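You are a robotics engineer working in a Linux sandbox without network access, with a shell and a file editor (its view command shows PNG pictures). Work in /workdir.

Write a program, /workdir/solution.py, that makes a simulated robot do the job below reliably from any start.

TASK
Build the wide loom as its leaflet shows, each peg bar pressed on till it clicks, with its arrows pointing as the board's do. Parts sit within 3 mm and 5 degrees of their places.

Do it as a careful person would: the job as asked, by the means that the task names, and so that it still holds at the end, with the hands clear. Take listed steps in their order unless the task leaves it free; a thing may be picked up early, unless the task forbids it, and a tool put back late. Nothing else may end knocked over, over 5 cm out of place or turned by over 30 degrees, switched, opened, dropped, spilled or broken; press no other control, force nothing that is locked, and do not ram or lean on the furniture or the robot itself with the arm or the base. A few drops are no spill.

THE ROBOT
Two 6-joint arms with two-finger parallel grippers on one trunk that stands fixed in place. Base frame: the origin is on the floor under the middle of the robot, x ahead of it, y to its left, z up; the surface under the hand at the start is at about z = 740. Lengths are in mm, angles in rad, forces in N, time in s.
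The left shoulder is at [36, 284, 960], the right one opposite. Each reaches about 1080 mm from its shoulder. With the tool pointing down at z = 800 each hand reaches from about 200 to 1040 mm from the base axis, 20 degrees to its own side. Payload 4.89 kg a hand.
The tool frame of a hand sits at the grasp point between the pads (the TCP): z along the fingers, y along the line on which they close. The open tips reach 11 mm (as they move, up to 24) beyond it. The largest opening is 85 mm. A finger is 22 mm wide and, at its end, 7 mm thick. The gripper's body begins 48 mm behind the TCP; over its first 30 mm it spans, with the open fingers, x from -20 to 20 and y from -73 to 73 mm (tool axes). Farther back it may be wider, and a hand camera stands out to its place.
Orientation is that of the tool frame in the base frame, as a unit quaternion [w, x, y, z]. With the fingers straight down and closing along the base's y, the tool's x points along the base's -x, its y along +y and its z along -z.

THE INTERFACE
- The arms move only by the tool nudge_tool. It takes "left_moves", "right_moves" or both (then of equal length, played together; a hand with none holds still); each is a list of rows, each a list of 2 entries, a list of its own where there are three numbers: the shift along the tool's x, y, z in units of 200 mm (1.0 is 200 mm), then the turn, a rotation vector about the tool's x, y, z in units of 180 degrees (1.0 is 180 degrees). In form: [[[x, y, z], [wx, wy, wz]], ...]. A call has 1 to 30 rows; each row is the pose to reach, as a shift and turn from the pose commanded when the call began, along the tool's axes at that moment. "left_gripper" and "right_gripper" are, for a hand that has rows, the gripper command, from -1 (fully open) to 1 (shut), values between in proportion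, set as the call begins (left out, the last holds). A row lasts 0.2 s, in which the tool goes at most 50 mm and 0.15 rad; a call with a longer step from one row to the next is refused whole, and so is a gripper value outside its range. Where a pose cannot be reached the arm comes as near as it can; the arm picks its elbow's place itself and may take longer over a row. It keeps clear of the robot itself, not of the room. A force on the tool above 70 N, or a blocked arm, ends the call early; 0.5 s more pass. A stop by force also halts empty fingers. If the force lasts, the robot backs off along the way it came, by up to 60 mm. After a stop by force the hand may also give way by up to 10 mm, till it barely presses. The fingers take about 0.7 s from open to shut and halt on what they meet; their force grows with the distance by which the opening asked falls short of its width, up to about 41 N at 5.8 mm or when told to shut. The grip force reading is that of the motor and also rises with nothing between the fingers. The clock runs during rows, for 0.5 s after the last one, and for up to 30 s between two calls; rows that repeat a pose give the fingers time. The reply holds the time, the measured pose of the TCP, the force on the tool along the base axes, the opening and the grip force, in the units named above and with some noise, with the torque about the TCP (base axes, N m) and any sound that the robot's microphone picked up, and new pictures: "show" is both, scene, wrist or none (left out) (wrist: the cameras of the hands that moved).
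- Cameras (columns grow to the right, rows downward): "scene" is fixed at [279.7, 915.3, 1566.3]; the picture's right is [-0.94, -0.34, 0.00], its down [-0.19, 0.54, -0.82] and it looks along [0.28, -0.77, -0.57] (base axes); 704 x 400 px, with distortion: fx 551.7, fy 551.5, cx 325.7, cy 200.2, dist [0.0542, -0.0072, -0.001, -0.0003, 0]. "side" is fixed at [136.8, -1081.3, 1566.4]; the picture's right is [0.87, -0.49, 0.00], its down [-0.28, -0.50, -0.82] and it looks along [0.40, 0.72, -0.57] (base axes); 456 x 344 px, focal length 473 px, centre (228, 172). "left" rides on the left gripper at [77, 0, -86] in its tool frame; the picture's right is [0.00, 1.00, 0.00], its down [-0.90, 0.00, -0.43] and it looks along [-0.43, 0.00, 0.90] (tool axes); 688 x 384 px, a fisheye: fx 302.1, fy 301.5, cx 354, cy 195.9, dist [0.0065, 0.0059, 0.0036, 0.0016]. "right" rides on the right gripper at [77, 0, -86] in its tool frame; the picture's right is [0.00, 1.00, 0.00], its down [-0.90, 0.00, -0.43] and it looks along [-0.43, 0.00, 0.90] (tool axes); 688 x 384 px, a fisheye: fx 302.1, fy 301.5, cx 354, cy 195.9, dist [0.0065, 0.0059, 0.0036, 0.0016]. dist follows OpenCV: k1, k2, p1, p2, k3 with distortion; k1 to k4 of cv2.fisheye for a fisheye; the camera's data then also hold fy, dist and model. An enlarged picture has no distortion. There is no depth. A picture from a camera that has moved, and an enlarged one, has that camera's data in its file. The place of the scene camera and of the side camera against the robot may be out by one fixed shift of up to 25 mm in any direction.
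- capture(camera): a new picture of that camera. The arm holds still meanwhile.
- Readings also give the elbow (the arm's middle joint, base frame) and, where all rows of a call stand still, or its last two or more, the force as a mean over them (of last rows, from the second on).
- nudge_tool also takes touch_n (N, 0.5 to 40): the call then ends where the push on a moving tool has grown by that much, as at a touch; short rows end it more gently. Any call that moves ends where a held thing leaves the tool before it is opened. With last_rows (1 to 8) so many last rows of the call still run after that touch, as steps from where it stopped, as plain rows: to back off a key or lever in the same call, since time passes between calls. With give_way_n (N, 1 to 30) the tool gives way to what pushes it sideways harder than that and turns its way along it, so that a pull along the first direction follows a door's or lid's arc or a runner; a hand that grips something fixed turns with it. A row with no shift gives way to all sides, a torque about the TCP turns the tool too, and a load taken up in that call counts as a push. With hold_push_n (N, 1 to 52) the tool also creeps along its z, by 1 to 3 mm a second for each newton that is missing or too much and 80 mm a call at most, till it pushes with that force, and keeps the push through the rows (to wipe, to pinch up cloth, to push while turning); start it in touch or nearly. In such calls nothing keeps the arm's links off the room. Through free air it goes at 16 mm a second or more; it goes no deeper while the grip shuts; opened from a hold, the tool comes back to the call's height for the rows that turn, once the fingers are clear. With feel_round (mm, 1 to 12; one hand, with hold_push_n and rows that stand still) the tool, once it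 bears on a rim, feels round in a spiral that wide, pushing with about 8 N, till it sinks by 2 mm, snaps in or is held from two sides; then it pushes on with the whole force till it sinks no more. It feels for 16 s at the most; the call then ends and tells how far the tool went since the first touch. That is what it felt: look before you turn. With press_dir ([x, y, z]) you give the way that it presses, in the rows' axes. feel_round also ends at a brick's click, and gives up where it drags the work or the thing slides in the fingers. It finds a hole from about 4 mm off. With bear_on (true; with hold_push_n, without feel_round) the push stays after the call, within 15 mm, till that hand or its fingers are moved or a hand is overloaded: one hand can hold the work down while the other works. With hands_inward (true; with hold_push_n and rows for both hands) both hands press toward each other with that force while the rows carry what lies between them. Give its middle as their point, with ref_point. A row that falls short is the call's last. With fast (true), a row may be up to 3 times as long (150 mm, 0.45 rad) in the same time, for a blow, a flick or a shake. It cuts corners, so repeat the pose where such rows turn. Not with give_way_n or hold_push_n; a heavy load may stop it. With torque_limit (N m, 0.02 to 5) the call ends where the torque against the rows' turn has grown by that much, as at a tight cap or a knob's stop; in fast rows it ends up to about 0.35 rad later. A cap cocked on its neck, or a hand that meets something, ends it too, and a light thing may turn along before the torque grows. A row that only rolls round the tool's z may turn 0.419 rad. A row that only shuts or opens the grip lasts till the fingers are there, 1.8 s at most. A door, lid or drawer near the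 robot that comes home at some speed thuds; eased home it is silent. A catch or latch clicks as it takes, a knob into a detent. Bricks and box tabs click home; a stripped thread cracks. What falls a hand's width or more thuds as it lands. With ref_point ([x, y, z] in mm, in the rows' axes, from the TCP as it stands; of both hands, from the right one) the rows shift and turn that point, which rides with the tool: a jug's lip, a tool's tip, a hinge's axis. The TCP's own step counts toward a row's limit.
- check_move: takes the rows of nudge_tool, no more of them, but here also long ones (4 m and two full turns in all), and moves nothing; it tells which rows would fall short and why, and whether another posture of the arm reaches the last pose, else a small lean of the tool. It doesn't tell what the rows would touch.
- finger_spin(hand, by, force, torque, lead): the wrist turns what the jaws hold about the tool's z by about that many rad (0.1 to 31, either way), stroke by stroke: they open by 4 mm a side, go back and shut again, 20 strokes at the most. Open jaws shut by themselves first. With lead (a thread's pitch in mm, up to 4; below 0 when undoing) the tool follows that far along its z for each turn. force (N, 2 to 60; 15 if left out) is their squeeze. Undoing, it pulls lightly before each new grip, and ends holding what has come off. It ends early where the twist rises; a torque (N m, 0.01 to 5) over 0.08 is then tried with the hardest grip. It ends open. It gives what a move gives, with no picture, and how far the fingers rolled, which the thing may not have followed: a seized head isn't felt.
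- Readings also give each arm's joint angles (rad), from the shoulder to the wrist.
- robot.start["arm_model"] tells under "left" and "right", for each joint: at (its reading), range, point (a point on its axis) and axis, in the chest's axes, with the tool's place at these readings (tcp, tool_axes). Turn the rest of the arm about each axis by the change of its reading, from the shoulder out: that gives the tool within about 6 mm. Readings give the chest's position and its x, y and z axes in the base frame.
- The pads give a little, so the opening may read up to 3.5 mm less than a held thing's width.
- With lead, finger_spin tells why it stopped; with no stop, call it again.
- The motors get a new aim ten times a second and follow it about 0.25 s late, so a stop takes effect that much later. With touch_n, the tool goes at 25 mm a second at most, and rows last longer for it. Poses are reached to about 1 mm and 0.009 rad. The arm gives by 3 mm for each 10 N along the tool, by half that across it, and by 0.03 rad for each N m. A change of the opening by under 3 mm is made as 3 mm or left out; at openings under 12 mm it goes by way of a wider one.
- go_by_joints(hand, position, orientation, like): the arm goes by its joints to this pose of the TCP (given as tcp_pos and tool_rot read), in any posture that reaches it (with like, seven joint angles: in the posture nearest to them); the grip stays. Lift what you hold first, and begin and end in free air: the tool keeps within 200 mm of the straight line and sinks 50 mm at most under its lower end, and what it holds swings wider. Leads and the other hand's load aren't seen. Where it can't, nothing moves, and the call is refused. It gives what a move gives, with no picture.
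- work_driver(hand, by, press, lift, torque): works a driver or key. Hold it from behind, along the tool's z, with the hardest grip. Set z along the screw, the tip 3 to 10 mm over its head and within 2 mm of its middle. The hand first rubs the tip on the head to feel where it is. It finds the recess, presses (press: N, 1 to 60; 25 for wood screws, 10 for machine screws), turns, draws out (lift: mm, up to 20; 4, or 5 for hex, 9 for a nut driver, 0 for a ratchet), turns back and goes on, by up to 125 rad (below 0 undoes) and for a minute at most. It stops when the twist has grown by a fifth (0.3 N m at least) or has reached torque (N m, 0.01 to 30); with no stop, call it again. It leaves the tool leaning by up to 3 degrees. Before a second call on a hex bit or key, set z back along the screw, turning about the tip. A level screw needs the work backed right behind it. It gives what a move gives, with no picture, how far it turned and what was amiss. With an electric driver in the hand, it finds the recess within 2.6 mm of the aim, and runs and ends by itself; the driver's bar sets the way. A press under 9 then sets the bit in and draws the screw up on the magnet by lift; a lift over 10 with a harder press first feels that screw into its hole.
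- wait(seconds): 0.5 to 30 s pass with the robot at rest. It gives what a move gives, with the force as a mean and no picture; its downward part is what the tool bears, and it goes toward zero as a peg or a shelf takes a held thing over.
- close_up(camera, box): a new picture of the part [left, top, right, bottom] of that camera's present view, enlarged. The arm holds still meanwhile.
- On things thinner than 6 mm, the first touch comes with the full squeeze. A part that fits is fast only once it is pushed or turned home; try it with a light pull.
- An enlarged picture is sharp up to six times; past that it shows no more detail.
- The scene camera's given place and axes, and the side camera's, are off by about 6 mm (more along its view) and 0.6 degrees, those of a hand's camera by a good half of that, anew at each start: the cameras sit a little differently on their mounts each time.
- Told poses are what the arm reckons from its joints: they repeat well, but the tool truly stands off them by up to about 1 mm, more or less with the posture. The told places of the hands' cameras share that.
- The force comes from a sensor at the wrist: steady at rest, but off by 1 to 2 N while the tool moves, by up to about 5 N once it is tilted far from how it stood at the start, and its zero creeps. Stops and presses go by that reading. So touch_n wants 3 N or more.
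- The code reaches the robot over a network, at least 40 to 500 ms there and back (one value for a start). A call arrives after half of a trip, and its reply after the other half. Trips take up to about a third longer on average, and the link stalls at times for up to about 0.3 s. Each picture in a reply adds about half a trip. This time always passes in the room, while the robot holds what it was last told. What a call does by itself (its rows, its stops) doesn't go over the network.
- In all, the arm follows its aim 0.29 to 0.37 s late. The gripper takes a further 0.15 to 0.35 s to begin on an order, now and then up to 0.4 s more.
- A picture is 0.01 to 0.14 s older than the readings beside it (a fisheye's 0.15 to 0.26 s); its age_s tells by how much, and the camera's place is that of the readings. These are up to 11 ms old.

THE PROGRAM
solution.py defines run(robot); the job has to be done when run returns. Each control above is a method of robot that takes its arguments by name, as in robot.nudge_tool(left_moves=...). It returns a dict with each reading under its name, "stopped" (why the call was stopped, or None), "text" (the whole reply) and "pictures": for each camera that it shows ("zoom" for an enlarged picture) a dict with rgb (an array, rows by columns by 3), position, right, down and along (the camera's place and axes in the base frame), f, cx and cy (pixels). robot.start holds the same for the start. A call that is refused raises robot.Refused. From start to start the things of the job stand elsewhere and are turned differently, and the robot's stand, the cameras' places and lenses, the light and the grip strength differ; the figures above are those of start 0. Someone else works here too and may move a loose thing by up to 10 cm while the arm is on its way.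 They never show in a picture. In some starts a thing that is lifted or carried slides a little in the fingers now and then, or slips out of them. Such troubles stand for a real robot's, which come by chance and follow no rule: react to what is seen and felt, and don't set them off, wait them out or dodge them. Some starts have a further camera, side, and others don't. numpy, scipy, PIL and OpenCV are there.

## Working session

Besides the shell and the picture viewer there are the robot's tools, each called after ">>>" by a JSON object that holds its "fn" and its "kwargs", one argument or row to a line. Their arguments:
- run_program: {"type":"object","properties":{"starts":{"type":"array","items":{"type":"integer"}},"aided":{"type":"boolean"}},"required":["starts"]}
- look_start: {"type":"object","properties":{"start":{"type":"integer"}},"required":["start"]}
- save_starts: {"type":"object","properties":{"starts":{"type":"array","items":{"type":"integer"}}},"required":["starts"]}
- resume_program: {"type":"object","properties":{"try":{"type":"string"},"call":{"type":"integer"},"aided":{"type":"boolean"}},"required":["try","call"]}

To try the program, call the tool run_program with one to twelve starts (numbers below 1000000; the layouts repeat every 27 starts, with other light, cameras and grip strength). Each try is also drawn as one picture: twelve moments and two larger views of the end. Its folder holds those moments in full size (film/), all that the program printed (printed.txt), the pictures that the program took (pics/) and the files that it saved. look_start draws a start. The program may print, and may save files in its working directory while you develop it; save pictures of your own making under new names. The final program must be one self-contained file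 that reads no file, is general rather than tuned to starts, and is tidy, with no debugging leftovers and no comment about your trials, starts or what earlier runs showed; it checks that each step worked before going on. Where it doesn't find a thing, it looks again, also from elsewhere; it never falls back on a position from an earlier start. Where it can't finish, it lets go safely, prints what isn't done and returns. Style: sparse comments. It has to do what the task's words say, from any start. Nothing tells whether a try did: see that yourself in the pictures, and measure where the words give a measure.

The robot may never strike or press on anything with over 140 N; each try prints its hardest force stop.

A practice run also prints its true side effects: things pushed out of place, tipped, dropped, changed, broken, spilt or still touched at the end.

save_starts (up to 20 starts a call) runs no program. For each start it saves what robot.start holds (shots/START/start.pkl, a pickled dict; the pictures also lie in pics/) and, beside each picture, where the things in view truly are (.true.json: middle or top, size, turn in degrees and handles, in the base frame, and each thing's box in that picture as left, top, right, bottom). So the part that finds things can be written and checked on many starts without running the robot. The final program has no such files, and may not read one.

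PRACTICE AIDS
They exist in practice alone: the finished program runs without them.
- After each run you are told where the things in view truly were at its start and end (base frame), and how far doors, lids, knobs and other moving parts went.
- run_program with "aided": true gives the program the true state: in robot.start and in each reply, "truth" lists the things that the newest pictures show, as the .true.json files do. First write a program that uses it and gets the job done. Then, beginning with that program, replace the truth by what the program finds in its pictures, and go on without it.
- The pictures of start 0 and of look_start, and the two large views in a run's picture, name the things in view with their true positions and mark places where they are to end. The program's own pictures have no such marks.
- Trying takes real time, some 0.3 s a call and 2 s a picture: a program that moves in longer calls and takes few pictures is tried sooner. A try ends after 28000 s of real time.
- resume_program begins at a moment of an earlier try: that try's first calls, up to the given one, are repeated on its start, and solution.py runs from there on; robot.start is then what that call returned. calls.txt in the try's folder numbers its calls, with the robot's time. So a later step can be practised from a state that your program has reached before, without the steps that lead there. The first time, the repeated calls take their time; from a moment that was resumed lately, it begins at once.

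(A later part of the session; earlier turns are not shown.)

```bash
cd /workdir; sed -n 420,800p solution.py
```

```text
        mount = mount @ shift(*step[:3]) @ turn(step[3:6])
        board = nudged(board, np.array([step[6], step[7], 0, 0, 0, step[8]]), board[:3, 3])
    return mount, board, np.mean(np.abs(offset - slopes @ step) < 0.8)


# ---------------------------------------------------------------- the arms

class Trouble(Exception):
    """A step went wrong; the job lets go, looks again and carries on."""


class Stuck(Exception):
    """The job can't be finished."""


def tip_reach(gap):
    """How far the fingertips stand beyond the TCP."""
    return np.sqrt(57.15 ** 2 - (gap / 2 - 5.5) ** 2) - 32.7


def hand_solids(gap):
    """The hand as its own camera sees it, in the tool frame."""
    tip, half = tip_reach(gap), gap / 2
    knuckle = block((-19, half + 2, tip - 50), (19, half + 16, tip - 38))
    finger = [block((-12, half - 1, tip - 40), (12, half + 8.5, tip + 1)),
              block((-9, half, tip - 45), (9, half + 15, tip - 4)),
              np.vstack([knuckle, block((-20, 7, -78), (20, 22, -74))]),
              np.vstack([block((-15, half + 6, tip - 62), (15, half + 24, tip - 42)), block((-15, 35 + gap / 5, -88), (15, 72, -70))])]
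    palm = np.vstack([block((-14, -24, -60), (17, 24, -50)), block((-30, -40, -80), (30, 40, -70))])
    return finger + [solid * (1, -1, 1) for solid in finger] + [palm]


@functools.lru_cache
def hand_balls(gap):
    """Balls (x, y, z, radius) that enclose the hand; those of the finger pads have no radius."""
    tip, half = tip_reach(gap), gap / 2
    side = [(x, half + y, tip - z, 0) for x in (-11, -4, 4, 11) for y in (0, 7) for z in (0, 6, 13, 21, 29, 37)]
    side += [(x, half + 13, tip - z, 0) for x in (-8, 0, 8) for z in (6, 13, 21, 29)]
    side += [(0, y, z, 15) for y, z in np.linspace((half + 12, tip - 46), (50 + gap / 10, -70), 4)] + [(0, 20, -72, 26)]
    middle = [(0, 0, -z, 42) for z in (108, 135, 165, 195)] + [(0, 0, -242, 56), (0, 0, -270, 50)]
    middle += [(-41, 0, -82, 22), (-41, 0, -104, 22), (82, 0, -87, 26), (55, 0, -104, 10)]
    return np.vstack([side, np.array(side) * (1, -1, 1, 1), middle])


def fisheye_pixels(camera, local):
    radius = np.maximum(np.hypot(local[:, 0], local[:, 1]), 1e-6)
    angle = np.arctan2(radius, local[:, 2])
    angle = angle * (1 + sum(k * angle ** (2 * i + 2) for i, k in enumerate(camera['dist'][:4])))
    return local[:, :2] * (angle / radius)[:, None] * (camera['f'], camera['fy']) + (camera['cx'], camera['cy'])


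class Arm:
    WIDE = (-195, -196, 195, 188)

    def __init__(self, robot, name, readings, heard):
        self.robot, self.name, self.readings, self.heard = robot, name, readings, heard
        model = robot.start['arm_model'][name]
        joints = np.array(model['point']) + robot.start['chest position']
        axis = np.array(model['axis'][1])
        planar = joints - np.outer((joints - joints[0]) @ axis, axis)
        self.base = joints[0]
        self.upper, self.fore = np.linalg.norm(planar[3] - planar[1]), np.linalg.norm(planar[4] - planar[3])
        self.wrist = abs((joints[6] - joints[5]) @ model['axis'][5])
        self.sideways = (joints[5] - joints[0]) @ axis
        self.length = (model['tcp'] + np.array(robot.start['chest position']) - joints[5]) @ model['tool_axes'][2]
        self.side = np.sign(self.base[1])
        self.camera = robot.start['pictures'][name]
        self.told_camera = inverse(self.pose) @ camera_pose(self.camera)
        self.mount = np.eye(4)
        self.white = np.ones(3)
        self.load = None  # the part in the fingers, in the tool frame
        self.load_gap = 0.0

    @property
    def pose(self):
        w, x, y, z = self.readings[self.name + '_tool_rot']
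        return frame(Rotation.from_quat([x, y, z, w]).as_matrix(), self.readings[self.name + '_tcp_pos'])

    @property
    def gap(self):
        return self.readings[self.name + '_finger_gap']

    @property
    def held(self):
        return self.load.moved(self.pose)

    def posture(self, pose):
        """The spare reach (mm), the last joint's angle, the bearing of the arm and balls round its wrist."""
        along = pose[:3, 2]
        centre = pose[:3, 3] - self.length * along
        offset = centre - self.base
        bearing = np.arctan2(offset[1], offset[0]) - np.arcsin(self.sideways / max(np.hypot(*offset[:2]), 150))
        axis = np.array([-np.sin(bearing), np.cos(bearing), 0])
        link = unit(np.array([-along[2] * axis[1], along[2] * axis[0], along[0] * axis[1] - along[1] * axis[0]]))
        joint = centre - self.wrist * link
        fore_end = joint - self.sideways * axis
        stretch = np.linalg.norm(fore_end - self.base)
        spare = min(self.upper + self.fore - 5 - stretch, stretch - 230)
        roll = np.arctan2(-link @ pose[:3, 1], -link @ pose[:3, 0])
        return spare, roll, bearing, np.array([[*joint, 56], [*fore_end, 60]])

    def strain(self, pose):
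        """How awkward it is to work at a pose; infinite where the arm can't get there and lift off again."""
        spare, roll, bearing, _ = self.posture(pose)
        spare = min(spare, self.posture(shift(z=75) @ pose)[0])
        across = max(-self.side * apply(pose, [(0, 0, 0), (0, 0, -self.length)])[:, 1])
        folded = abs(np.cos(bearing) * pose[1, 2] - np.sin(bearing) * pose[0, 2])
        if spare < 0 or abs(roll) > 2.9 or across > 280 or folded > 0.78:
            return np.inf
        inward = unit(self.base[:2] - pose[:2, 3]) @ pose[:2, 2]
        return 150 / (spare + 6) + 25 * max(abs(roll) - 2.3, 0) + 0.04 * max(across, 0) + 20 * max(inward, 0)

    def balls(self, pose, opening, load=None):
        """Balls round the hand, the wrist and the load."""
        hand = hand_balls(round(opening))
        balls = [np.column_stack([apply(pose, hand[:, :3]), hand[:, 3]]), self.posture(pose)[3]]
        if load:
            balls.append(np.pad(apply(pose, load.corners), ((0, 0), (0, 1))))
        return np.vstack(balls)

    def raised(self, pose):
        """The pose, lifted as far as needed for the hand and its load to pass over everything on the table."""
        balls = self.balls(pose, self.gap, self.load)
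        return shift(z=max(SAFE_Z - (balls[:, 2] - balls[:, 3]).min(), 0)) @ pose

    def unwound(self, pose):
        """Position, lean and twist of a pose; the twist keeps count of the last joint's turn."""
        axis = np.cross(-UP, pose[:3, 2])
        lean = unit(axis) * np.arccos(np.clip(-pose[2, 2], -1, 1))
        twist = np.radians(heading(turn(-lean) @ pose @ DOWN))
        _, roll, bearing, _ = self.posture(pose)
        return np.array([*pose[:3, 3], *lean[:2], twist + 2 * np.pi * np.round((bearing + roll - twist) / (2 * np.pi))])

    def between(self, start, end, step=35.0):
        a, b = self.unwound(start), self.unwound(end)
        turning = np.linalg.norm(b[3:5] - a[3:5]) + abs(b[5] - a[5])
        count = int(max(1, np.ceil(np.linalg.norm(b[:3] - a[:3]) / step), np.ceil(turning / 0.13)))
        return [shift(*v[:3]) @ turn((v[3], v[4], 0)) @ turn((0, 0, v[5])) @ DOWN for v in np.linspace(a, b, count + 1)[1:]]

    def listen(self, reply):
        self.heard.update({sound: str(reply.get('heard')).count(sound) for sound in ('snap', 'pop')})

    def send(self, poses, **options):
        """One call that goes through the poses. Returns why it was stopped, if it was."""
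        steps = [inverse(self.pose) @ pose for pose in poses]
        rows = [[(step[:3, 3] / 200).tolist(), (rotvec(step) / np.pi).tolist()] for step in steps]
        reply = self.robot.nudge_tool(**{self.name + '_moves': rows}, **options)
        self.readings.update(reply)
        self.listen(reply)
        if self.load and self.gap < self.load_gap - 5:
            raise Trouble('the part left the fingers')
        return reply['stopped']

    def move(self, *goals, step=40.0):
        for route in (goals, goals[-1:]):
            poses = [pose for a, b in zip((self.pose, *route), route) for pose in self.between(a, b, step)]
            poses += poses[-1:] * 2
            for rows in np.array_split(poses, np.ceil(len(poses) / 22)):
                stopped = self.send(rows)
                if stopped:
                    raise Trouble('a move was stopped: ' + stopped)
            if close(self.pose, goals[-1], 4, 2):
                return
        raise Trouble('a pose was not reached')

    def feel(self, goal, force, step=1.5):
        """Goes straight to the goal or till the hand meets this force. Tells whether it did."""
        poses = self.between(self.pose, goal, max(step, apart(self.pose, goal)[0] / 27))
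        stopped = self.send(poses + poses[-1:] * 2, touch_n=force)
        if stopped and 'force' not in stopped:
            raise Trouble('a move was stopped: ' + stopped)
        return bool(stopped)

    def settle(self, goal, points, within):
        """Repeats a move till the given points (tool frame) stand over their places; the arm skips tiny steps."""
        for attempt in range(4):
            error = np.linalg.norm((apply(self.pose, points) - apply(goal, points))[:, :2], axis=1).max()
            if error < within and apart(self.pose, goal)[0] < 1.5:
                return
            self.move(*[shift(z=2) @ goal] * (attempt > 0), goal, step=10)

    def grip(self, opening):
        self.load = None
        if abs(self.gap - opening) > 1:
            self.send([self.pose], **{self.name + '_gripper': float(np.clip(1 - 2 * opening / 85, -1, 1))})

    def view(self, points=None, border=15):
        """An enlarged picture of these points, or a wide one."""
        height, width = self.camera['rgb'].shape[:2]
        box = np.add(self.WIDE, (self.camera['cx'], self.camera['cy']) * 2)
        if points is not None:
            pixels = fisheye_pixels(self.camera, apply(inverse(self.pose @ self.told_camera @ self.mount), points))
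            box = np.concatenate([pixels.min(0) - border, pixels.max(0) + border])
        low = np.clip(box[:2], (60, 0), (width - 140, height - 80))
        high = np.clip(box[2:], low + 60, (width - 60, height))
        reply = self.robot.close_up(camera=self.name, box=[int(v) for v in (*low, *high)])
        self.listen(reply)
        view = View(reply['pictures']['zoom'], self.mount, [apply(self.pose, solid) for solid in hand_solids(self.gap)])
        view.rgb /= self.white
        return view


# ---------------------------------------------------------------- finding things

COLOURS = {'board': (29, 7, 0.25, 0.62), 'yellow': (44, 8, 0.45, 1), 'teal': (180, 22, 0.22, 1), 'pink': (-25, 16, 0.2, 1)}


class Overhead(View):
    """A view redrawn as if its camera looked straight down, so that a pixel spans STEP mm of the table."""
    STEP = 1.5

    def __init__(self, view):
        self.view, self.eye = view, view.eye
        self.pose = frame(np.diag([1, -1, -1]), view.eye)
        self.f = (view.eye[2] - TABLE_Z) / self.STEP
        half = int(1.5 * self.f)
        self.centre = np.array([half, half])
        pixels = np.dstack(np.meshgrid(np.arange(2 * half), np.arange(2 * half)))
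        points = self.unproject(pixels, TABLE_Z)
        seen = view.sees(points) & (np.linalg.norm(pixels - half, axis=2) < half)
        left, top, width, height = cv2.boundingRect(seen.astype(np.uint8))
        crop = np.s_[top:top + height, left:left + width]
        self.centre, self.seen = self.centre - (left, top), seen[crop]
        self.hidden = (~self.seen).astype(np.uint8)
        self.rgb = view.sample(view.project(points[crop]))
        self.hue, self.saturation, self.light = cv2.split(cv2.cvtColor(cv2.GaussianBlur(self.rgb, (0, 0), 0.6), cv2.COLOR_RGB2HSV))
        grey = cv2.resize(self.light * (self.seen & (self.saturation < 0.08)), None, fx=0.25, fy=0.25, interpolation=cv2.INTER_AREA)
        table = cv2.blur(cv2.morphologyEx(grey, cv2.MORPH_CLOSE, disc(21)), (5, 5))
        self.darkness = 1 - self.light / np.maximum(cv2.resize(table, (width, height)), 1)
        self.colours = {kind: self._coloured(kind) for kind in SHAPES}

    def unproject(self, pixels, z):
        flat = self.eye[:2] + (pixels - self.centre) * (1, -1) * (self.eye[2] - z) / self.f
        return np.concatenate([flat, np.full(flat.shape[:-1] + (1,), z)], -1)

    def _coloured(self, kind):
        """How much each pixel looks like that kind of part, from 0 to 1."""
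        if kind == 'rail':
            return np.clip((self.darkness - 0.08) / 0.12, 0, 1) * (self.saturation < 0.2)
        hue, spread, low, high = COLOURS[kind]
        alike = (np.abs((self.hue - hue + 180) % 360 - 180) < spread) & (self.saturation > low) & (self.saturation <= high)
        return alike.astype(np.float32)

    def strips(self, kind, length, width, rim, shrink, least):
        """The middles (pixels) and headings of patches of this colour and size (mm), the best first."""
        image = np.where(self.seen, self.colours[kind], np.float32(0.35))
        image = cv2.resize(image, None, fx=1 / shrink, fy=1 / shrink, interpolation=cv2.INTER_AREA)
        step = self.STEP * shrink
        half = int(np.hypot(length / 2 + rim[0], width / 2 + rim[1]) / step) + 1
        x, y = np.meshgrid(np.arange(-half, half + 1) * step, np.arange(half, -half - 1, -1) * step)
        angles = np.arange(0, np.pi, 12 / length)
        scores = []
        for angle in angles:
            u, v = np.abs(x * np.cos(angle) + y * np.sin(angle)), np.abs(y * np.cos(angle) - x * np.sin(angle))
            inner, outer = [np.clip((length / 2 + a - u) / step + 0.5, 0, 1) * np.clip((width / 2 + b - v) / step + 0.5, 0, 1)
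                            for a, b in ((0, 0), rim)]
            kernel = inner / inner.sum() - 0.5 * (outer - inner) / (outer - inner).sum()
            scores.append(cv2.filter2D(image, -1, kernel.astype(np.float32), borderType=cv2.BORDER_CONSTANT))
        best, index = np.max(scores, 0), np.argmax(scores, 0)
        rows, columns = np.nonzero((best == cv2.dilate(best, disc(30 / step))) & (best > least))
        order = np.argsort(-best[rows, columns])
        return [((np.array([c, r]) + 0.5) * shrink - 0.5, np.degrees(angles[index[r, c]])) for r, c in zip(rows[order], columns[order])]

    def hole_pairs(self, span):
        """The middles (pixels) and headings of grey strips between two dark dots that lie this far apart."""
        rim = disc(9) - np.pad(disc(7), 1) * disc(9)
        depth = (1 - self.light / np.maximum(cv2.erode(self.light, rim), 1)) * self.seen
        dots = np.argwhere((depth > 0.15) & (depth == cv2.dilate(depth, disc(7))))[:, ::-1]
        lengths = np.linalg.norm(dots[:, None] - dots, axis=2) * self.STEP
        grey = np.where(self.seen, self.saturation < 0.2, 0.8).astype(np.float32)
        pairs = [(dots[i], dots[j]) for i, j in np.argwhere(np.triu(np.abs(lengths - span) < 4.5))]
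        return [((a + b) / 2, np.degrees(np.arctan2(a[1] - b[1], b[0] - a[0]))) for a, b in pairs
                if self.sample(np.linspace(a, b, 16), grey).mean() > 0.75]

    def match(self, part, reach):
        """Slides a part's silhouette over the picture. Returns it at the best place, the pixels gained and their share."""
        silhouette = self.mask(part.solids).astype(np.float32)
        if part.upright and part.kind != 'rail':
            silhouette -= self.mask([apply(part.pose, mark) for mark in part.shape.marks])
        left, top, width, height = cv2.boundingRect((silhouette > 0).astype(np.uint8))
        if not width:
            return part, 0.0, 0.0
        silhouette = silhouette[top:top + height, left:left + width]
        likeness = (2 * self.colours[part.kind] - 1) * self.seen
        window = np.pad(likeness, reach)[top:top + height + 2 * reach, left:left + width + 2 * reach]
        _, gain, _, (x, y) = cv2.minMaxLoc(cv2.matchTemplate(window, silhouette, cv2.TM_CCORR))
        scale = (self.eye[2] - part.middle[2]) / self.f
        return part.moved(shift((x - reach) * scale, (reach - y) * scale)), gain, gain / silhouette.sum()


def disc(diameter):
    size = int(diameter) | 1
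    return cv2.getStructuringElement(cv2.MORPH_ELLIPSE, (size, size))


def table_white(view):
    """The colour cast of a view that shows mostly the grey table."""
    points = np.array([(x, y, TABLE_Z) for x in range(420, 860, 8) for y in range(-300, 300, 8)])
    colours = view.sample(view.project(points))[0][view.sees(points)] + 1
    colours /= colours.mean(1, keepdims=True)
    white = np.median(colours, 0)
    return np.median(colours[np.linalg.norm(colours - white, axis=1) < 0.1], 0)


def arrows_agree(view, part):
    """Above zero if the part's arrows are seen to point along its x axis, below zero if against it."""
    marks = np.array(part.shape.marks)
    wide = (0.6 * marks[:, (0, 2)] + 0.4 * marks.mean(1, keepdims=True)).reshape(-1, 3)
    points = apply(part.pose, np.array([wide, wide + (0.65 * np.ptp(marks[0, :, 0]), 0, 0)]))
    level = np.log(view.sample(view.project(points)) + 12) @ part.shape.mark_contrast
    visible = view.sees(points).all(0)
    return (level[0] - level[1])[visible].mean() if visible.any() else 0.0


def stud_contrast(view, rail):
    """How much the brightness varies where a rail's studs should be; its underside is smooth."""
    points = apply(rail.pose, [knob * (1, 1.1, 1) - (0, 0, 0.5) for knob in rail.shape.knobs])
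    light, visible = np.log(view.sample(view.project(points)).mean(2) + 12), view.sees(points).all(1)
    return np.median(np.ptp(light, axis=1)[visible]) if visible.any() else np.inf


def wrong_way(view, part):
    """Whether a part that is taken to stand upright is really end for end (a bar) or upside down (a rail)."""
    return part.upright and (stud_contrast(view, part) < 0.16 if part.kind == 'rail' else arrows_agree(view, part) < 0)


def find_board(overheads, fitted=()):
    """The board's pose, or None. Fitted are the parts on it, with their poses in its frame."""
    found = []
    for overhead in overheads:
        view = overhead.view
        scale = (view.eye[2] - TABLE_Z) / (view.eye[2] - TABLE_Z - BOARD_THICK)
        for pixel, yaw in overhead.strips('board', 250 * scale, 165 * scale, (20, 20), 3, 0.25)[:2]:
            for flip in (0, 180):
                pose = shift(*overhead.unproject(pixel, TABLE_Z + BOARD_THICK)[:2], TABLE_Z) @ turn_z(yaw + flip) @ shift(y=2.5)
                pose = fit(view, Part('board', pose), (20, 10, 5))[0]
                pose, agreement, count = fit_loom(view, pose, fitted, (4, 2))
                if agreement > 0.65 and count > 110 and arrows_agree(view, Part('board', pose)) > 0.15:
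                    found.append((agreement ** 2 * count, len(found), pose))
    return max(found)[2] if found else None


def refit(view, guess, reaches, screens=()):
    """A part fitted to a view, and how well it agrees. A lying bar may lie flat or tipped, and either way round."""
    guesses = [guess]
    if guess.kind != 'rail' and abs(abs(guess.roll) - 96) < 8:
        guesses.append(resting(guess.kind, guess.middle, heading(guess.pose), np.sign(guess.roll) * (90 + TIPPED) - guess.roll))
        guesses += [Part(part.kind, part.pose @ turn_z(180)) for part in guesses]
    best = guess, 0.0
    for part in guesses:
        if best[1] < 0.9:
            pose, agreement, _ = fit(view, part, reaches, screens=screens, whole=part.kind != 'rail')
            if agreement > best[1] + 0.04:
                best = Part(part.kind, pose), agreement
    return best


def examine(overhead, guess):
    """The part that is truly seen near a guess, or None."""
    view, rail = overhead.view, guess.kind == 'rail'
    part, agreement = refit(view, guess, (4, 2.5, 1.5))
    visible, share = view.sees(part.spine).mean(), overhead.match(part, 0)[2]
    if agreement < 0.73 or visible < 0.65 or share < (-0.5 if rail and agreement > 0.8 else 0.45):
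        return None
    part.mark = (agreement + 0.5 * share) * visible * 300 / np.linalg.norm(part.middle - view.eye)
    if wrong_way(view, part):
        part.mark *= 0.0 if rail else 0.5
    return part if part.mark else None


def find_parts(overhead, kinds=KINDS):
    """The parts that lie on the table in a view."""
    found = []
    scale = (overhead.eye[2] - TABLE_Z) / (overhead.eye[2] - TABLE_Z - 11)
    for kind in kinds:
        if kind == 'rail':
            for pixel, yaw in overhead.hole_pairs(126 * scale):
                found.append(examine(overhead, resting(kind, overhead.unproject(pixel, TABLE_Z + RAIL_THICK), yaw, 0)))
            continue
        for pixel, yaw in overhead.strips(kind, 99 * scale, 11, (10, 0), 2, 0.5)[:8]:
            position = overhead.unproject(pixel, TABLE_Z + 9)
```

```bash
cd /workdir; sed -n 800,1230p solution.py
```

```text
            position = overhead.unproject(pixel, TABLE_Z + 9)
            guesses = [overhead.match(resting(kind, position, yaw + flip, roll), 12) for roll in (0, 90) for flip in (0, 180)]
            best = max(gain for _, gain, _ in guesses)
            found += [examine(overhead, guess) for guess, gain, share in guesses if share > 0.25 and gain > 0.7 * best]
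    kept = []
    for part in sorted(filter(None, found), key=lambda part: -part.mark):
        if not any(overlap(part, other) for other in kept):
            kept.append(part)
    return kept


def likely_axes(overheads, kind, near, known, count=5):
    """Poses whose x axes run through the streaks of that kind's colour which the known parts don't account for."""
    images = []
    for overhead in overheads:
        colour = overhead.colours[kind]
        if kind == 'rail':
            wood = overhead.mask([part.solids[0] for part in known if part.kind == 'board'])
            colour = np.where(wood, np.float32(overhead.saturation < 0.2), colour)
        explained = cv2.dilate(overhead.mask([solid for part in known if part.kind == kind for solid in part.solids]), disc(3))
        images.append(cv2.GaussianBlur((2 * colour - 1) * (overhead.seen & (explained == 0)), (0, 0), 2.5))
    along = np.array([-1.2, *np.linspace(-0.9, 0.9, 11), 1.2]) * SHAPES[kind].high[0]
    counts = np.array([-1.0] + [1.0] * 11 + [-1.0]) / 11 / len(overheads)

    def scores(lines):
        yaw, pitch = lines[..., 3], lines[..., 4]
        directions = np.stack([np.cos(yaw) * np.cos(pitch), np.sin(yaw) * np.cos(pitch), np.sin(pitch)], -1)
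        points = (lines[..., None, :3] + directions[..., None, :] * along[:, None]).reshape(-1, len(along), 3)
        seen = sum(overhead.sample(overhead.project(points), image) for overhead, image in zip(overheads, images)) @ counts
        return (seen - 0.05 * np.maximum(TABLE_Z + 4 - points[:, 1:-1, 2].min(1), 0)).reshape(yaw.shape)

    random = np.random.default_rng(0)
    lines = random.uniform((-140, -140, 5, 0, -0.25), (140, 140, 65, np.pi, 0.25), (32000, 5)) + (*near, TABLE_Z, 0, 0)
    lines = lines[np.argsort(-scores(lines))[:100]]
    for spread in (1, 0.7, 0.5, 0.35, 0.25, 0.15):
        tries = lines[:, None] + spread * random.normal(size=(100, 300, 5)) * (8, 8, 10, 0.15, 0.15)
        lines = tries[np.arange(100), scores(tries).argmax(1)]
    kept = []
    for line in lines[np.argsort(-scores(lines))]:
        part = Part(kind, shift(*line[:3]) @ turn((0, 0, line[3])) @ turn((0, -line[4], 0)) @ shift(z=-6.5))
        if len(kept) < count and scores(line[None])[0] > 0.1 and not any(close(part.pose, other.pose, 12, 10) for other in kept):
            kept.append(part)
    return [part.pose @ shift(z=6.5) for part in kept]


def fit_anyhow(overheads, part, reaches, freedom=ANYHOW):
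    """A part fitted to several views; its mark is the share of its edge points that agree. Also returns their number."""
    pose, agreement, count = fit_together([Sighting(overhead.view, part, (), True) for overhead in overheads], reaches, freedom)
    return Part(part.kind, pose, agreement), count


def sunk(part, others):
    """How deep a part reaches into the table or the others' bodies."""
    low, high = part.shape.body[0], part.shape.body[-1]
    body = list(itertools.product(*(np.linspace(a, b, count) for a, b, count in zip(low, high, (13, 5, 3)))))
    points = np.vstack([*part.solids, apply(part.pose, body)])
    depths = [TABLE_Z - points[:, 2]]
    for other in others:
        middle, half = other.shape.boxes[0]
        depths.append((half - np.abs(apply(inverse(other.pose), points) - middle)).min(1))
    return np.max(depths)


def ends_agree(overheads, part):
    """The share of a part's crosswise edges that the views bear out; a mere shadow has none."""
    _, outward, offset = map(np.concatenate, zip(*[find_edges(each.view, part.shape, part.pose, 2, whole=True) for each in overheads]))
    crosswise = np.abs(outward @ part.pose[:3, 0]) > 0.7
    return np.sum(np.abs(offset[crosswise]) < 0.8) / max(crosswise.sum(), 1)


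def over_board(board, points):
    return (np.abs(apply(inverse(board), points) - SHAPES['board'].middle)[:, :2] < (123, 80)).all(1).any()


def locate(overheads, kind, near, known):
    """A part that has fallen anyhow near a point, from several views of it, or None."""
    board = next(part.pose for part in known if part.kind == 'board')

    def plausible(part, depth):
        if kind == 'rail' and part.pose[2, 2] > 0.6 and np.median([stud_contrast(overhead.view, part) for overhead in overheads]) < 0.2:
            return False
        return sunk(part, known) < depth

    def ranked(guesses, reaches, freedom=ANYHOW):
        results = [fit_anyhow(overheads, part, reaches, freedom) for part in guesses]
        return [part for part, _ in sorted(results, key=lambda result: (0.35 - result[0].mark) * result[1] ** 0.5)]

    turns = [turn_x(roll) for roll in range(0, 360, 30)] + [turn_x(roll) @ turn_z(180) for roll in (-30, 0, 30)]
    axes = likely_axes(overheads, kind, near, known)
    rough = ranked([Part(kind, axis @ way @ shift(z=-6.5)) for axis in axes for way in turns], (9, 6, 4, 2.5))
    free = ranked([part for part in rough if plausible(part, 5)][:8], (4, 2.5, 1.5, 1.2))
    free = [part for part in free if plausible(part, 3)][:1]
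    level = [resting(kind, part.middle, heading(part.pose), roll, TABLE_Z + BOARD_THICK * over_board(board, [part.middle]))
             for part in rough[:1] + free for roll in (RAIL_ROLLS if kind == 'rail' else BAR_ROLLS)]
    level = [part for part in ranked(level, (5, 3, 2, 1.2), ON_TABLE) if plausible(part, 2)][:1]
    found = [part for part in free + level if part.mark >= 0.66 and ends_agree(overheads, part) > 0.45]
    return max(found, key=lambda part: part.mark + 0.08 * (part in level), default=None)


def overlap(a, b):
    """Whether two parts take up the same room, so that they are one and the same."""
    return any((np.linalg.norm(one[:, None, :2] - other[:, :2], axis=2).min(1) < within).mean() > 0.3
               for one, other, within in ((a.spine, b.spine, 12), (a.keel, b.keel, 7.5)))


def is_gone(overhead, part):
    """Whether a view shows the place of a part, and shows it empty."""
    if overhead.sees(part.spine).mean() < 0.7 or overhead.match(part, 5)[2] > 0:
        return False
    return fit(overhead.view, part, (5, 2))[1] < 0.6


def spacing(a, b):
    return np.linalg.norm(a.spine[:, None, :2] - b.spine[:, :2], axis=2).min()


# ---------------------------------------------------------------- room to move

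class Surroundings:
    """Where the table is bare, and how far any point is from the leaflets, the wall and other things on the tables."""
    STEP = 5.0
    ORIGIN = np.array([150.0, -750.0, TABLE_Z])
    CLUTTER_HEIGHT, LEAFLET_HEIGHT, LEAFLET_DEPTH = 58.0, 275.0, 190.0

    def __init__(self, overheads, parts):
        self.points = self.ORIGIN + self.STEP * np.stack(np.meshgrid(range(240), range(300), [0], indexing='ij'), -1)[:, :, 0]
        table, loom, other = np.zeros((3, 240, 300), bool)
        for overhead in overheads:
            grey = overhead.seen & (overhead.saturation < 0.06) & (overhead.darkness < 0.3)
            grey &= overhead.light < 1.25 * np.median(overhead.light[grey])
            state = np.where(cv2.medianBlur(grey.astype(np.uint8), 5), 1, 3).astype(np.uint8)
            state[cv2.dilate(overhead.mask([part.corners for part in parts]), disc(13)) > 0] = 2
            state = overhead.sample(overhead.project(self.points), state * overhead.seen)
            table, loom, other = table | (state == 1), loom | (state == 2), other | (state == 3)
        taken = ndimage.binary_opening(~table & ~loom, np.ones((3, 3)))
        x = self.points[:, :, 0]
        sheets = ndimage.binary_opening(other & ~table, np.ones((6, 18))) & (x > 760)
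        feet = np.where(sheets.any(0), x[sheets.argmax(0), 0], np.inf)
        feet = ndimage.minimum_filter1d(feet, 5) - self.STEP
        slope = np.clip((x - feet) * self.LEAFLET_HEIGHT / self.LEAFLET_DEPTH, 0, self.LEAFLET_HEIGHT)
        height = np.where(x >= feet, slope, taken * self.CLUTTER_HEIGHT)
        height[x > feet[110:190].min() + self.LEAFLET_DEPTH] = np.inf
        patches = ndimage.label(height == 0)[0]
        self.bare = patches == 1 + np.bincount(patches.ravel())[1:].argmax()
        filled = height[:, :, None] > np.arange(70) * self.STEP
        self.distances = ndimage.distance_transform_edt(~filled, self.STEP).astype(np.float32) - self.STEP / 2

    def cells(self, points):
        return ((points - self.ORIGIN) / self.STEP).T

    def clearance(self, balls):
        return (ndimage.map_coordinates(self.distances, self.cells(balls[:, :3]), order=1, mode='nearest') - balls[:, 3]).min()

    def hides(self, part):
        """Whether a part has been taken for something fixed."""
        return not ndimage.map_coordinates(self.bare, self.cells(part.spine)[:2], order=0).all()


class Room:
    """The surroundings together with the loom's parts as they lie now."""

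    def __init__(self, surroundings, parts):
        self.surroundings, self.parts = surroundings, parts
        self.inverses = np.array([inverse(part.pose @ shift(*middle)) for part in parts for middle, _ in part.shape.boxes])
        self.halves = np.array([half for part in parts for _, half in part.shape.boxes])

    def clearance(self, balls):
        """The least distance of the balls from anything; below zero also where one of them meets the table."""
        if (balls[:, 2] - 1.1 * balls[:, 3]).min() < TABLE_Z + 0.3:
            return -1.0
        low = balls[balls[:, 2] - balls[:, 3] < SAFE_Z + 20]
        local = low[:, :3] @ self.inverses[:, :3, :3].transpose(0, 2, 1) + self.inverses[:, None, :3, 3]
        outside = np.linalg.norm(np.maximum(np.abs(local) - self.halves[:, None], 0), axis=2)
        return (outside - low[:, 3]).min(initial=self.surroundings.clearance(balls))

    def catches(self, pose, width):
        """Whether fingers that close to this width get anything between their tips."""
        points = [(x, y * (width + 6), tip_reach(width) - 1) for x in (-9, 0, 9) for y in np.linspace(-0.5, 0.5, 11)]
        return self.clearance(np.pad(apply(pose, points), ((0, 0), (0, 1)))) <= 0

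    def free_radii(self):
        """For each cell of the table, how far the bare table reaches round it."""
        bare = self.surroundings.bare.astype(np.uint8)
        for part in self.parts:
            cv2.fillConvexPoly(bare, cv2.convexHull(np.round(self.surroundings.cells(part.corners)[1::-1].T).astype(np.int32)), 0)
        return cv2.distanceTransform(bare, cv2.DIST_L2, 5) * self.surroundings.STEP


# ---------------------------------------------------------------- grasps

# The tool's pose in the part's frame; rolls are those at which the part can be put down again from this grasp.
# The fingers come down a sidestep farther out along the part's z. A drag slides the part instead of lifting it.
Grasp = collections.namedtuple('Grasp', 'pose opening width cost rolls use sidestep slide', defaults=[0, None])
FIT, STAND_UP, FETCH, DRAG = range(4)


def peg_grasps(bar):
    """The fingers close along the bar on the caps of four pegs. This leaves them room in the loom, and lets the hand
    lean round the bar, to take it lying and put it down standing. One finger stays outside the row, so they can't jam in it."""
    def both_ends(angle, aside, side, cost, rolls, use):
        depth = 3.0 - 1.3 * abs(np.sin(np.radians(angle)))
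        hand = turn_x(angle) @ shift(0, aside, tip_reach(73) - depth) @ turn_z(side) @ DOWN
        return [Grasp(shift(x - 0.45, 0, 25.2) @ hand, 73, 67.3, cost, rolls, use) for x in (-10, 10)]

    grasps, up = [], np.sign(bar.roll)
    if bar.on_side:
        for lean, side in itertools.product((47, 38, 30, 20, 0, -15, -30), (-90, 90)):
            angle, aside = up * (lean - 90), up * 0.13 * lean
            most = 64 if side == 90 * up else 38  # the hand can't lean far toward its camera
            rolls = [up * roll for roll in (0, 6, 12) if 90 - lean - roll <= most]
            if rolls:
                grasps += both_ends(angle, aside, side, abs(rolls[0]) + 0.3 * abs(lean - 32), rolls, STAND_UP)
            grasps += both_ends(angle, aside, side, 0.5 * abs(lean), [90 * up], FETCH)
    elif abs(bar.roll) < 90:
        for lean, aside, side in itertools.product((0, -14, 14, -28, 28), (0, -6, 6), (-90, 90)):
            angle = lean if bar.upright else lean - bar.roll
            use = FIT if bar.upright and not aside and abs(lean) < 20 else FETCH
            grasps += both_ends(angle, aside, side, 0.8 * abs(lean) + 3 * abs(aside), [90 * up * (abs(angle) > 45)], use)
    return grasps


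def stud_grasps(rail):
    """A rail on its side is stood up by its second and fourth stud, with the fingers' edges against its top."""
    if not rail.on_side:
        return []
    up = np.sign(rail.roll)
    pose = shift(z=RAIL_THICK + 10.5) @ turn_x(-90 * up) @ shift(z=tip_reach(54) - 6) @ turn_z(90 * up) @ DOWN
    return [Grasp(pose, 60, 53.5, 0, [28 * up, 34 * up], STAND_UP, 3)]


def cross_grasps(part):
    """The fingers close across the part. The hand may pitch along it and, a little, roll round it."""
    axes = frame(np.column_stack([part.pose[:3, 0], part.across, np.cross(part.pose[:3, 0], part.across)]), part.middle)
    local = apply(inverse(axes), np.vstack(part.solids))
    low, high = local.min(0), local.max(0)
    base = inverse(part.pose) @ axes @ shift(0, (low[1] + high[1]) / 2, low[2])
    width, rail, grasps = high[1] - low[1], part.kind == 'rail', []
    for place, pitch, roll in itertools.product(PEGS, (0, -15, 15, -30, 30, -45, 45), (0, -8, 8, -15, 15)):
        tilt, opening = np.radians(abs(pitch)), width + (9 if roll else 11)
        corner_to_peg = (min(6.5 / np.tan(max(tilt, 0.01)), 22) - 6.5 * np.tan(tilt)) / 2
        along = place * (1.25 if rail else 1) + np.sign(pitch) * (corner_to_peg - 11 * np.cos(tilt))
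        height = 1.8 + 11 * np.sin(tilt) + (opening / 2 + 7) * np.sin(np.radians(abs(roll))) * np.cos(tilt)
        cost = 0.5 * abs(pitch) + 2.2 * abs(roll) + 0.25 * abs(place)
        use = FIT if rail and part.upright and not roll and cost < 14 else FETCH
        for flip in (0, 180):
            pose = base @ shift(along, 0, height) @ turn_y(pitch) @ turn_x(roll) @ shift(z=tip_reach(width)) @ turn_z(flip) @ DOWN
            grasps.append(Grasp(pose, opening, width, cost, [part.roll], use))
            if not pitch and not roll:
                grasps.append(Grasp(pose @ shift(z=-4), width + 6, width, cost + 20, [part.roll], FETCH))
    return grasps


def grasps_for(part, use):
    grasps = stud_grasps(part) if part.kind == 'rail' else peg_grasps(part)
    if use == FETCH or part.kind == 'rail':
        grasps += cross_grasps(part)
    return [grasp for grasp in grasps if grasp.use == use or (use == FETCH and grasp.use == FIT)]


# ---------------------------------------------------------------- choosing the next step

Plan = collections.namedtuple('Plan', 'cost arm part grasp')
Goal = collections.namedtuple('Goal', 'cost pose slot')  # where a held part is to go; no slot means on the table
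Viewpoint = collections.namedtuple('Viewpoint', 'cost arm pose')
NOWHERE = Goal(np.inf, None, None)


def cheapest(choices, count=None):
    return sorted((choice for choice in choices if choice.cost < np.inf), key=lambda choice: choice.cost)[:count]


class Planner:
    """What is known about the table, and what is best done next."""

    def __init__(self, arms):
        self.arms = arms
        self.surroundings = self.board = None
        self.loose = []
        self.fitted = []  # entries of LEAFLET
        self.mishaps = []  # tool poses at which something went wrong
        self.dragged = 0

    @property
    def empty_slots(self):
        return [slot for slot in LEAFLET if slot not in self.fitted]

    @property
    def open_slots(self):
        """The places that the leaflet's present step has still to fill."""
        return [slot for slot in self.empty_slots if slot.kind == self.empty_slots[0].kind]

    @property
    def loom(self):
        return [] if self.board is None else [Part('board', self.board)] + [slot.moved(self.board) for slot in self.fitted]

    def on_board(self, part):
        return over_board(self.board, part.spine)

    def room(self, without=None):
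        return Room(self.surroundings, self.loom + [part for part in self.loose if part is not without])

    def effort(self, arm, pose, opening, room):
        strain = arm.strain(pose)
        clearance = room.clearance(arm.balls(pose, opening)) if strain < np.inf else 0
        if clearance < 0.1:
            return np.inf
        return strain + 60 / (clearance + 1) + 300 * (clearance < 1) + self.misgiving(pose)

    def misgiving(self, pose):
        return 25 * sum(close(pose, mishap, 15, 12) for mishap in self.mishaps)

    def holds(self, part, use, room):
        plans, fallen = [], self.on_board(part)
        for grasp in grasps_for(part, use):
            pose = part.pose @ grasp.pose
            cost = grasp.cost + 400 * (fallen and room.catches(pose, grasp.width))
            plans += [Plan(cost + self.effort(arm, pose, grasp.opening, room), arm, part, grasp) for arm in self.arms]
        return plans

    def clear_slots(self, mover=None):
        fallen = [part for part in self.loose if part is not mover and self.on_board(part)]
        return [slot for slot in self.open_slots if all(spacing(slot.moved(self.board), part) >= 25 for part in fallen)]

    def seat(self, plan, room):
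        """The best place on the loom for a part in this grasp."""
        goals = [NOWHERE]
        for slot in self.clear_slots(plan.part):
            if slot.kind == plan.part.kind:
                for pose in [slot.pose] + [slot.pose @ turn_z(180)] * (slot.kind == 'rail'):
                    goals.append(Goal(self.effort(plan.arm, self.board @ pose @ plan.grasp.pose, plan.grasp.opening, room), pose, slot))
        return min(goals, key=lambda goal: goal.cost)

    def spot(self, plan, room):
        """The best place on the table for a part in this grasp, with an eye to the grasp that follows."""
        _, arm, part, grasp = plan
        radii, points = room.free_radii(), self.surroundings.points
        way = np.linalg.norm(points - part.middle, axis=2) + 2 * np.linalg.norm(points - (600, 130 * arm.side, TABLE_Z), axis=2)
        costs = np.where(radii > 24, 0.02 * way + 0.3 * np.maximum(95 - radii, 0), np.inf)
        goals = []
        while len(goals) < 300 and costs.min() < np.inf:
            cell = np.unravel_index(costs.argmin(), costs.shape)
            for yaw, roll in itertools.product(range(0, 360, 30), grasp.rolls):
                rest = resting(part.kind, points[cell], yaw, roll)
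                free = ndimage.map_coordinates(radii, self.surroundings.cells(rest.spine)[:2], order=1).min()
                if free > 24:
                    cost = self.effort(arm, rest.pose @ grasp.pose, grasp.opening, room) + 300 / free
                    goals.append(Goal(cost + costs[cell] + 0.7 * abs(roll - 90 * round(roll / 90)), rest.pose, None))
            costs[np.linalg.norm(points - points[cell], axis=2) < 60] = np.inf
        return min([NOWHERE] + [self.with_sequel(part.kind, goal, room) for goal in cheapest(goals, 8)], key=lambda goal: goal.cost)

    def with_sequel(self, kind, goal, room):
        part = Part(kind, goal.pose).settled
        sequel = min([100] + [plan.cost for plan in self.holds(part, FIT if part.upright else STAND_UP, room)])
        return goal._replace(cost=goal.cost + sequel)

    def drags(self, part):
        """Ways to slide a part, with the shut fingertips on its top, to where it can be grasped."""
        room, yaw, plans = self.room(part), heading(part.pose), []
        touches = [shift(*part.top + UP * (tip_reach(0) + 3)) @ turn_z(yaw + twist) @ DOWN for twist in range(0, 360, 90)]
        for angle, distance in itertools.product(range(0, 360, 45), (20, 45, 70)):
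            slide = apply(turn_z(yaw + angle), (distance, 0, 0))
            path = [shift(*slide * share) for share in np.linspace(0, 1, 8)]
            slid = part.moved(path[-1])
            if self.surroundings.hides(slid) or max(sunk(part.moved(step), room.parts) for step in path) > sunk(part, room.parts) + 2.5:
                continue
            sequel = min(plan.cost for plan in self.holds(slid, FETCH, room)) + 0.3 * distance
            for arm, touch in itertools.product(self.arms, touches):
                cost = sequel + sum(self.effort(arm, step @ touch, 0, room) for step in path) / len(path)
                plans.append(Plan(cost, arm, part, Grasp(inverse(part.pose) @ touch, 0, 0, 0, [], DRAG, slide=slide)))
        return plans

    def next_plan(self):
        """What has fallen on the loom comes first, then the parts of the leaflet's present step."""
        fallen = [part for part in self.loose if self.on_board(part)]
        kinds = [slot.kind for slot in self.clear_slots()]
        return self.plan_for(fallen) or self.plan_for([part for part in self.loose if part.kind in kinds])

    def plan_for(self, wanted):
        """Fit one of these parts, stand one up, fetch one to where that can be done, clear the way to one or drag it free."""
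        in_the_way = [part for part in self.loose if part not in wanted and any(spacing(part, other) < 50 for other in wanted)]
        best = Plan(np.inf, None, None, None)
        for parts, use, extra in ((wanted, FIT, 0), (wanted, STAND_UP, 40), (wanted, FETCH, 100), (in_the_way, FETCH, 170)):
            if best.cost < extra + 30:
                break
            rooms = {part: self.room(part) for part in parts}
            plans = cheapest((plan for part in parts for plan in self.holds(part, use, rooms[part])), 12)
            for plan in plans:
                if extra + plan.cost + 30 * (use != FIT) < best.cost:
                    goal = (self.seat if use == FIT else self.spot)(plan, rooms[plan.part])
                    best = min(best, plan._replace(cost=extra + plan.cost + goal.cost), key=lambda plan: plan.cost)
        if best.cost > 400 and self.dragged < 8:
            drags = [plan._replace(cost=plan.cost + 300 + 100 * self.dragged) for part in wanted for plan in self.drags(part)]
            best = min([best] + drags, key=lambda plan: plan.cost)
        return best if best.part else None

    def viewpoint(self, point, distance, arms, twists=(0, 45, -45, 90, -90)):
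        """An arm and a pose from which its camera looks at a point of the table, or None."""
        choices = []
        for arm, lean, twist in itertools.product(arms, (0, 12, 24, 36), twists):
            bearing = np.degrees(np.arctan2(point[1] - arm.base[1], point[0] - arm.base[0]))
            pose = shift(*point[:2], TABLE_Z) @ turn_z(bearing) @ turn_y(-lean) @ turn_z(twist) @ shift(z=distance) @ DOWN
            pose = arm.raised(pose @ shift(0.3 * distance - 35))
            if arm.posture(pose)[0] > 10 and self.surroundings.clearance(arm.balls(pose, arm.gap, arm.load)) > 12:
                cost = arm.strain(shift(z=-75) @ pose) + lean + 0.1 * abs(twist - twists[0]) + self.misgiving(pose)
                choices.append(Viewpoint(cost, arm, pose))
        return next(iter(cheapest(choices)), None)


# ---------------------------------------------------------------- doing the job

SURVEY_VIEWS = ((500, 0), (770, -8))  # x, lean
CALIBRATION_VIEWS = ((0, 230, -40, 0), (-90, 160, -20, 55), (0, 120, 45, 0), (90, 160, -20, -55), (140, 150, -50, 0))  # twist, z, x, y
SEARCH_POINTS = [np.array([x, y]) for x in (450, 650, 850, 990) for y in (-400, -200, 0, 200, 400)]
IN_FINGERS = (3, 0.6, 2, 0.015, 0.08, 0.02)
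AIMS = ((0, 0), (0, 0), (0.9, 0), (-0.9, 0), (0, 0.9), (0, -0.9))  # offsets from a part's place, for one attempt each
PRESSES = (14, 22, 31, 40)


class Job(Planner):
    def __init__(self, robot):
        readings, self.heard = dict(robot.start), collections.Counter()
        super().__init__([Arm(robot, name, readings, self.heard) for name in ('left', 'right')])
        self.robot, self.arm = robot, self.arms[1]
        self.grasp = self.taken = None  # how the part in the hand is held, and how it lay
        self.aim = None  # the tool pose that is being worked toward
        self.overheads, self.ever_seen = [], []
        self.fresh = []  # parts seen since the hand last touched anything
        self.board_lost = False
        self.lookouts, self.searches, self.dead_ends = [], 0, 0
        self.doubts = []
```

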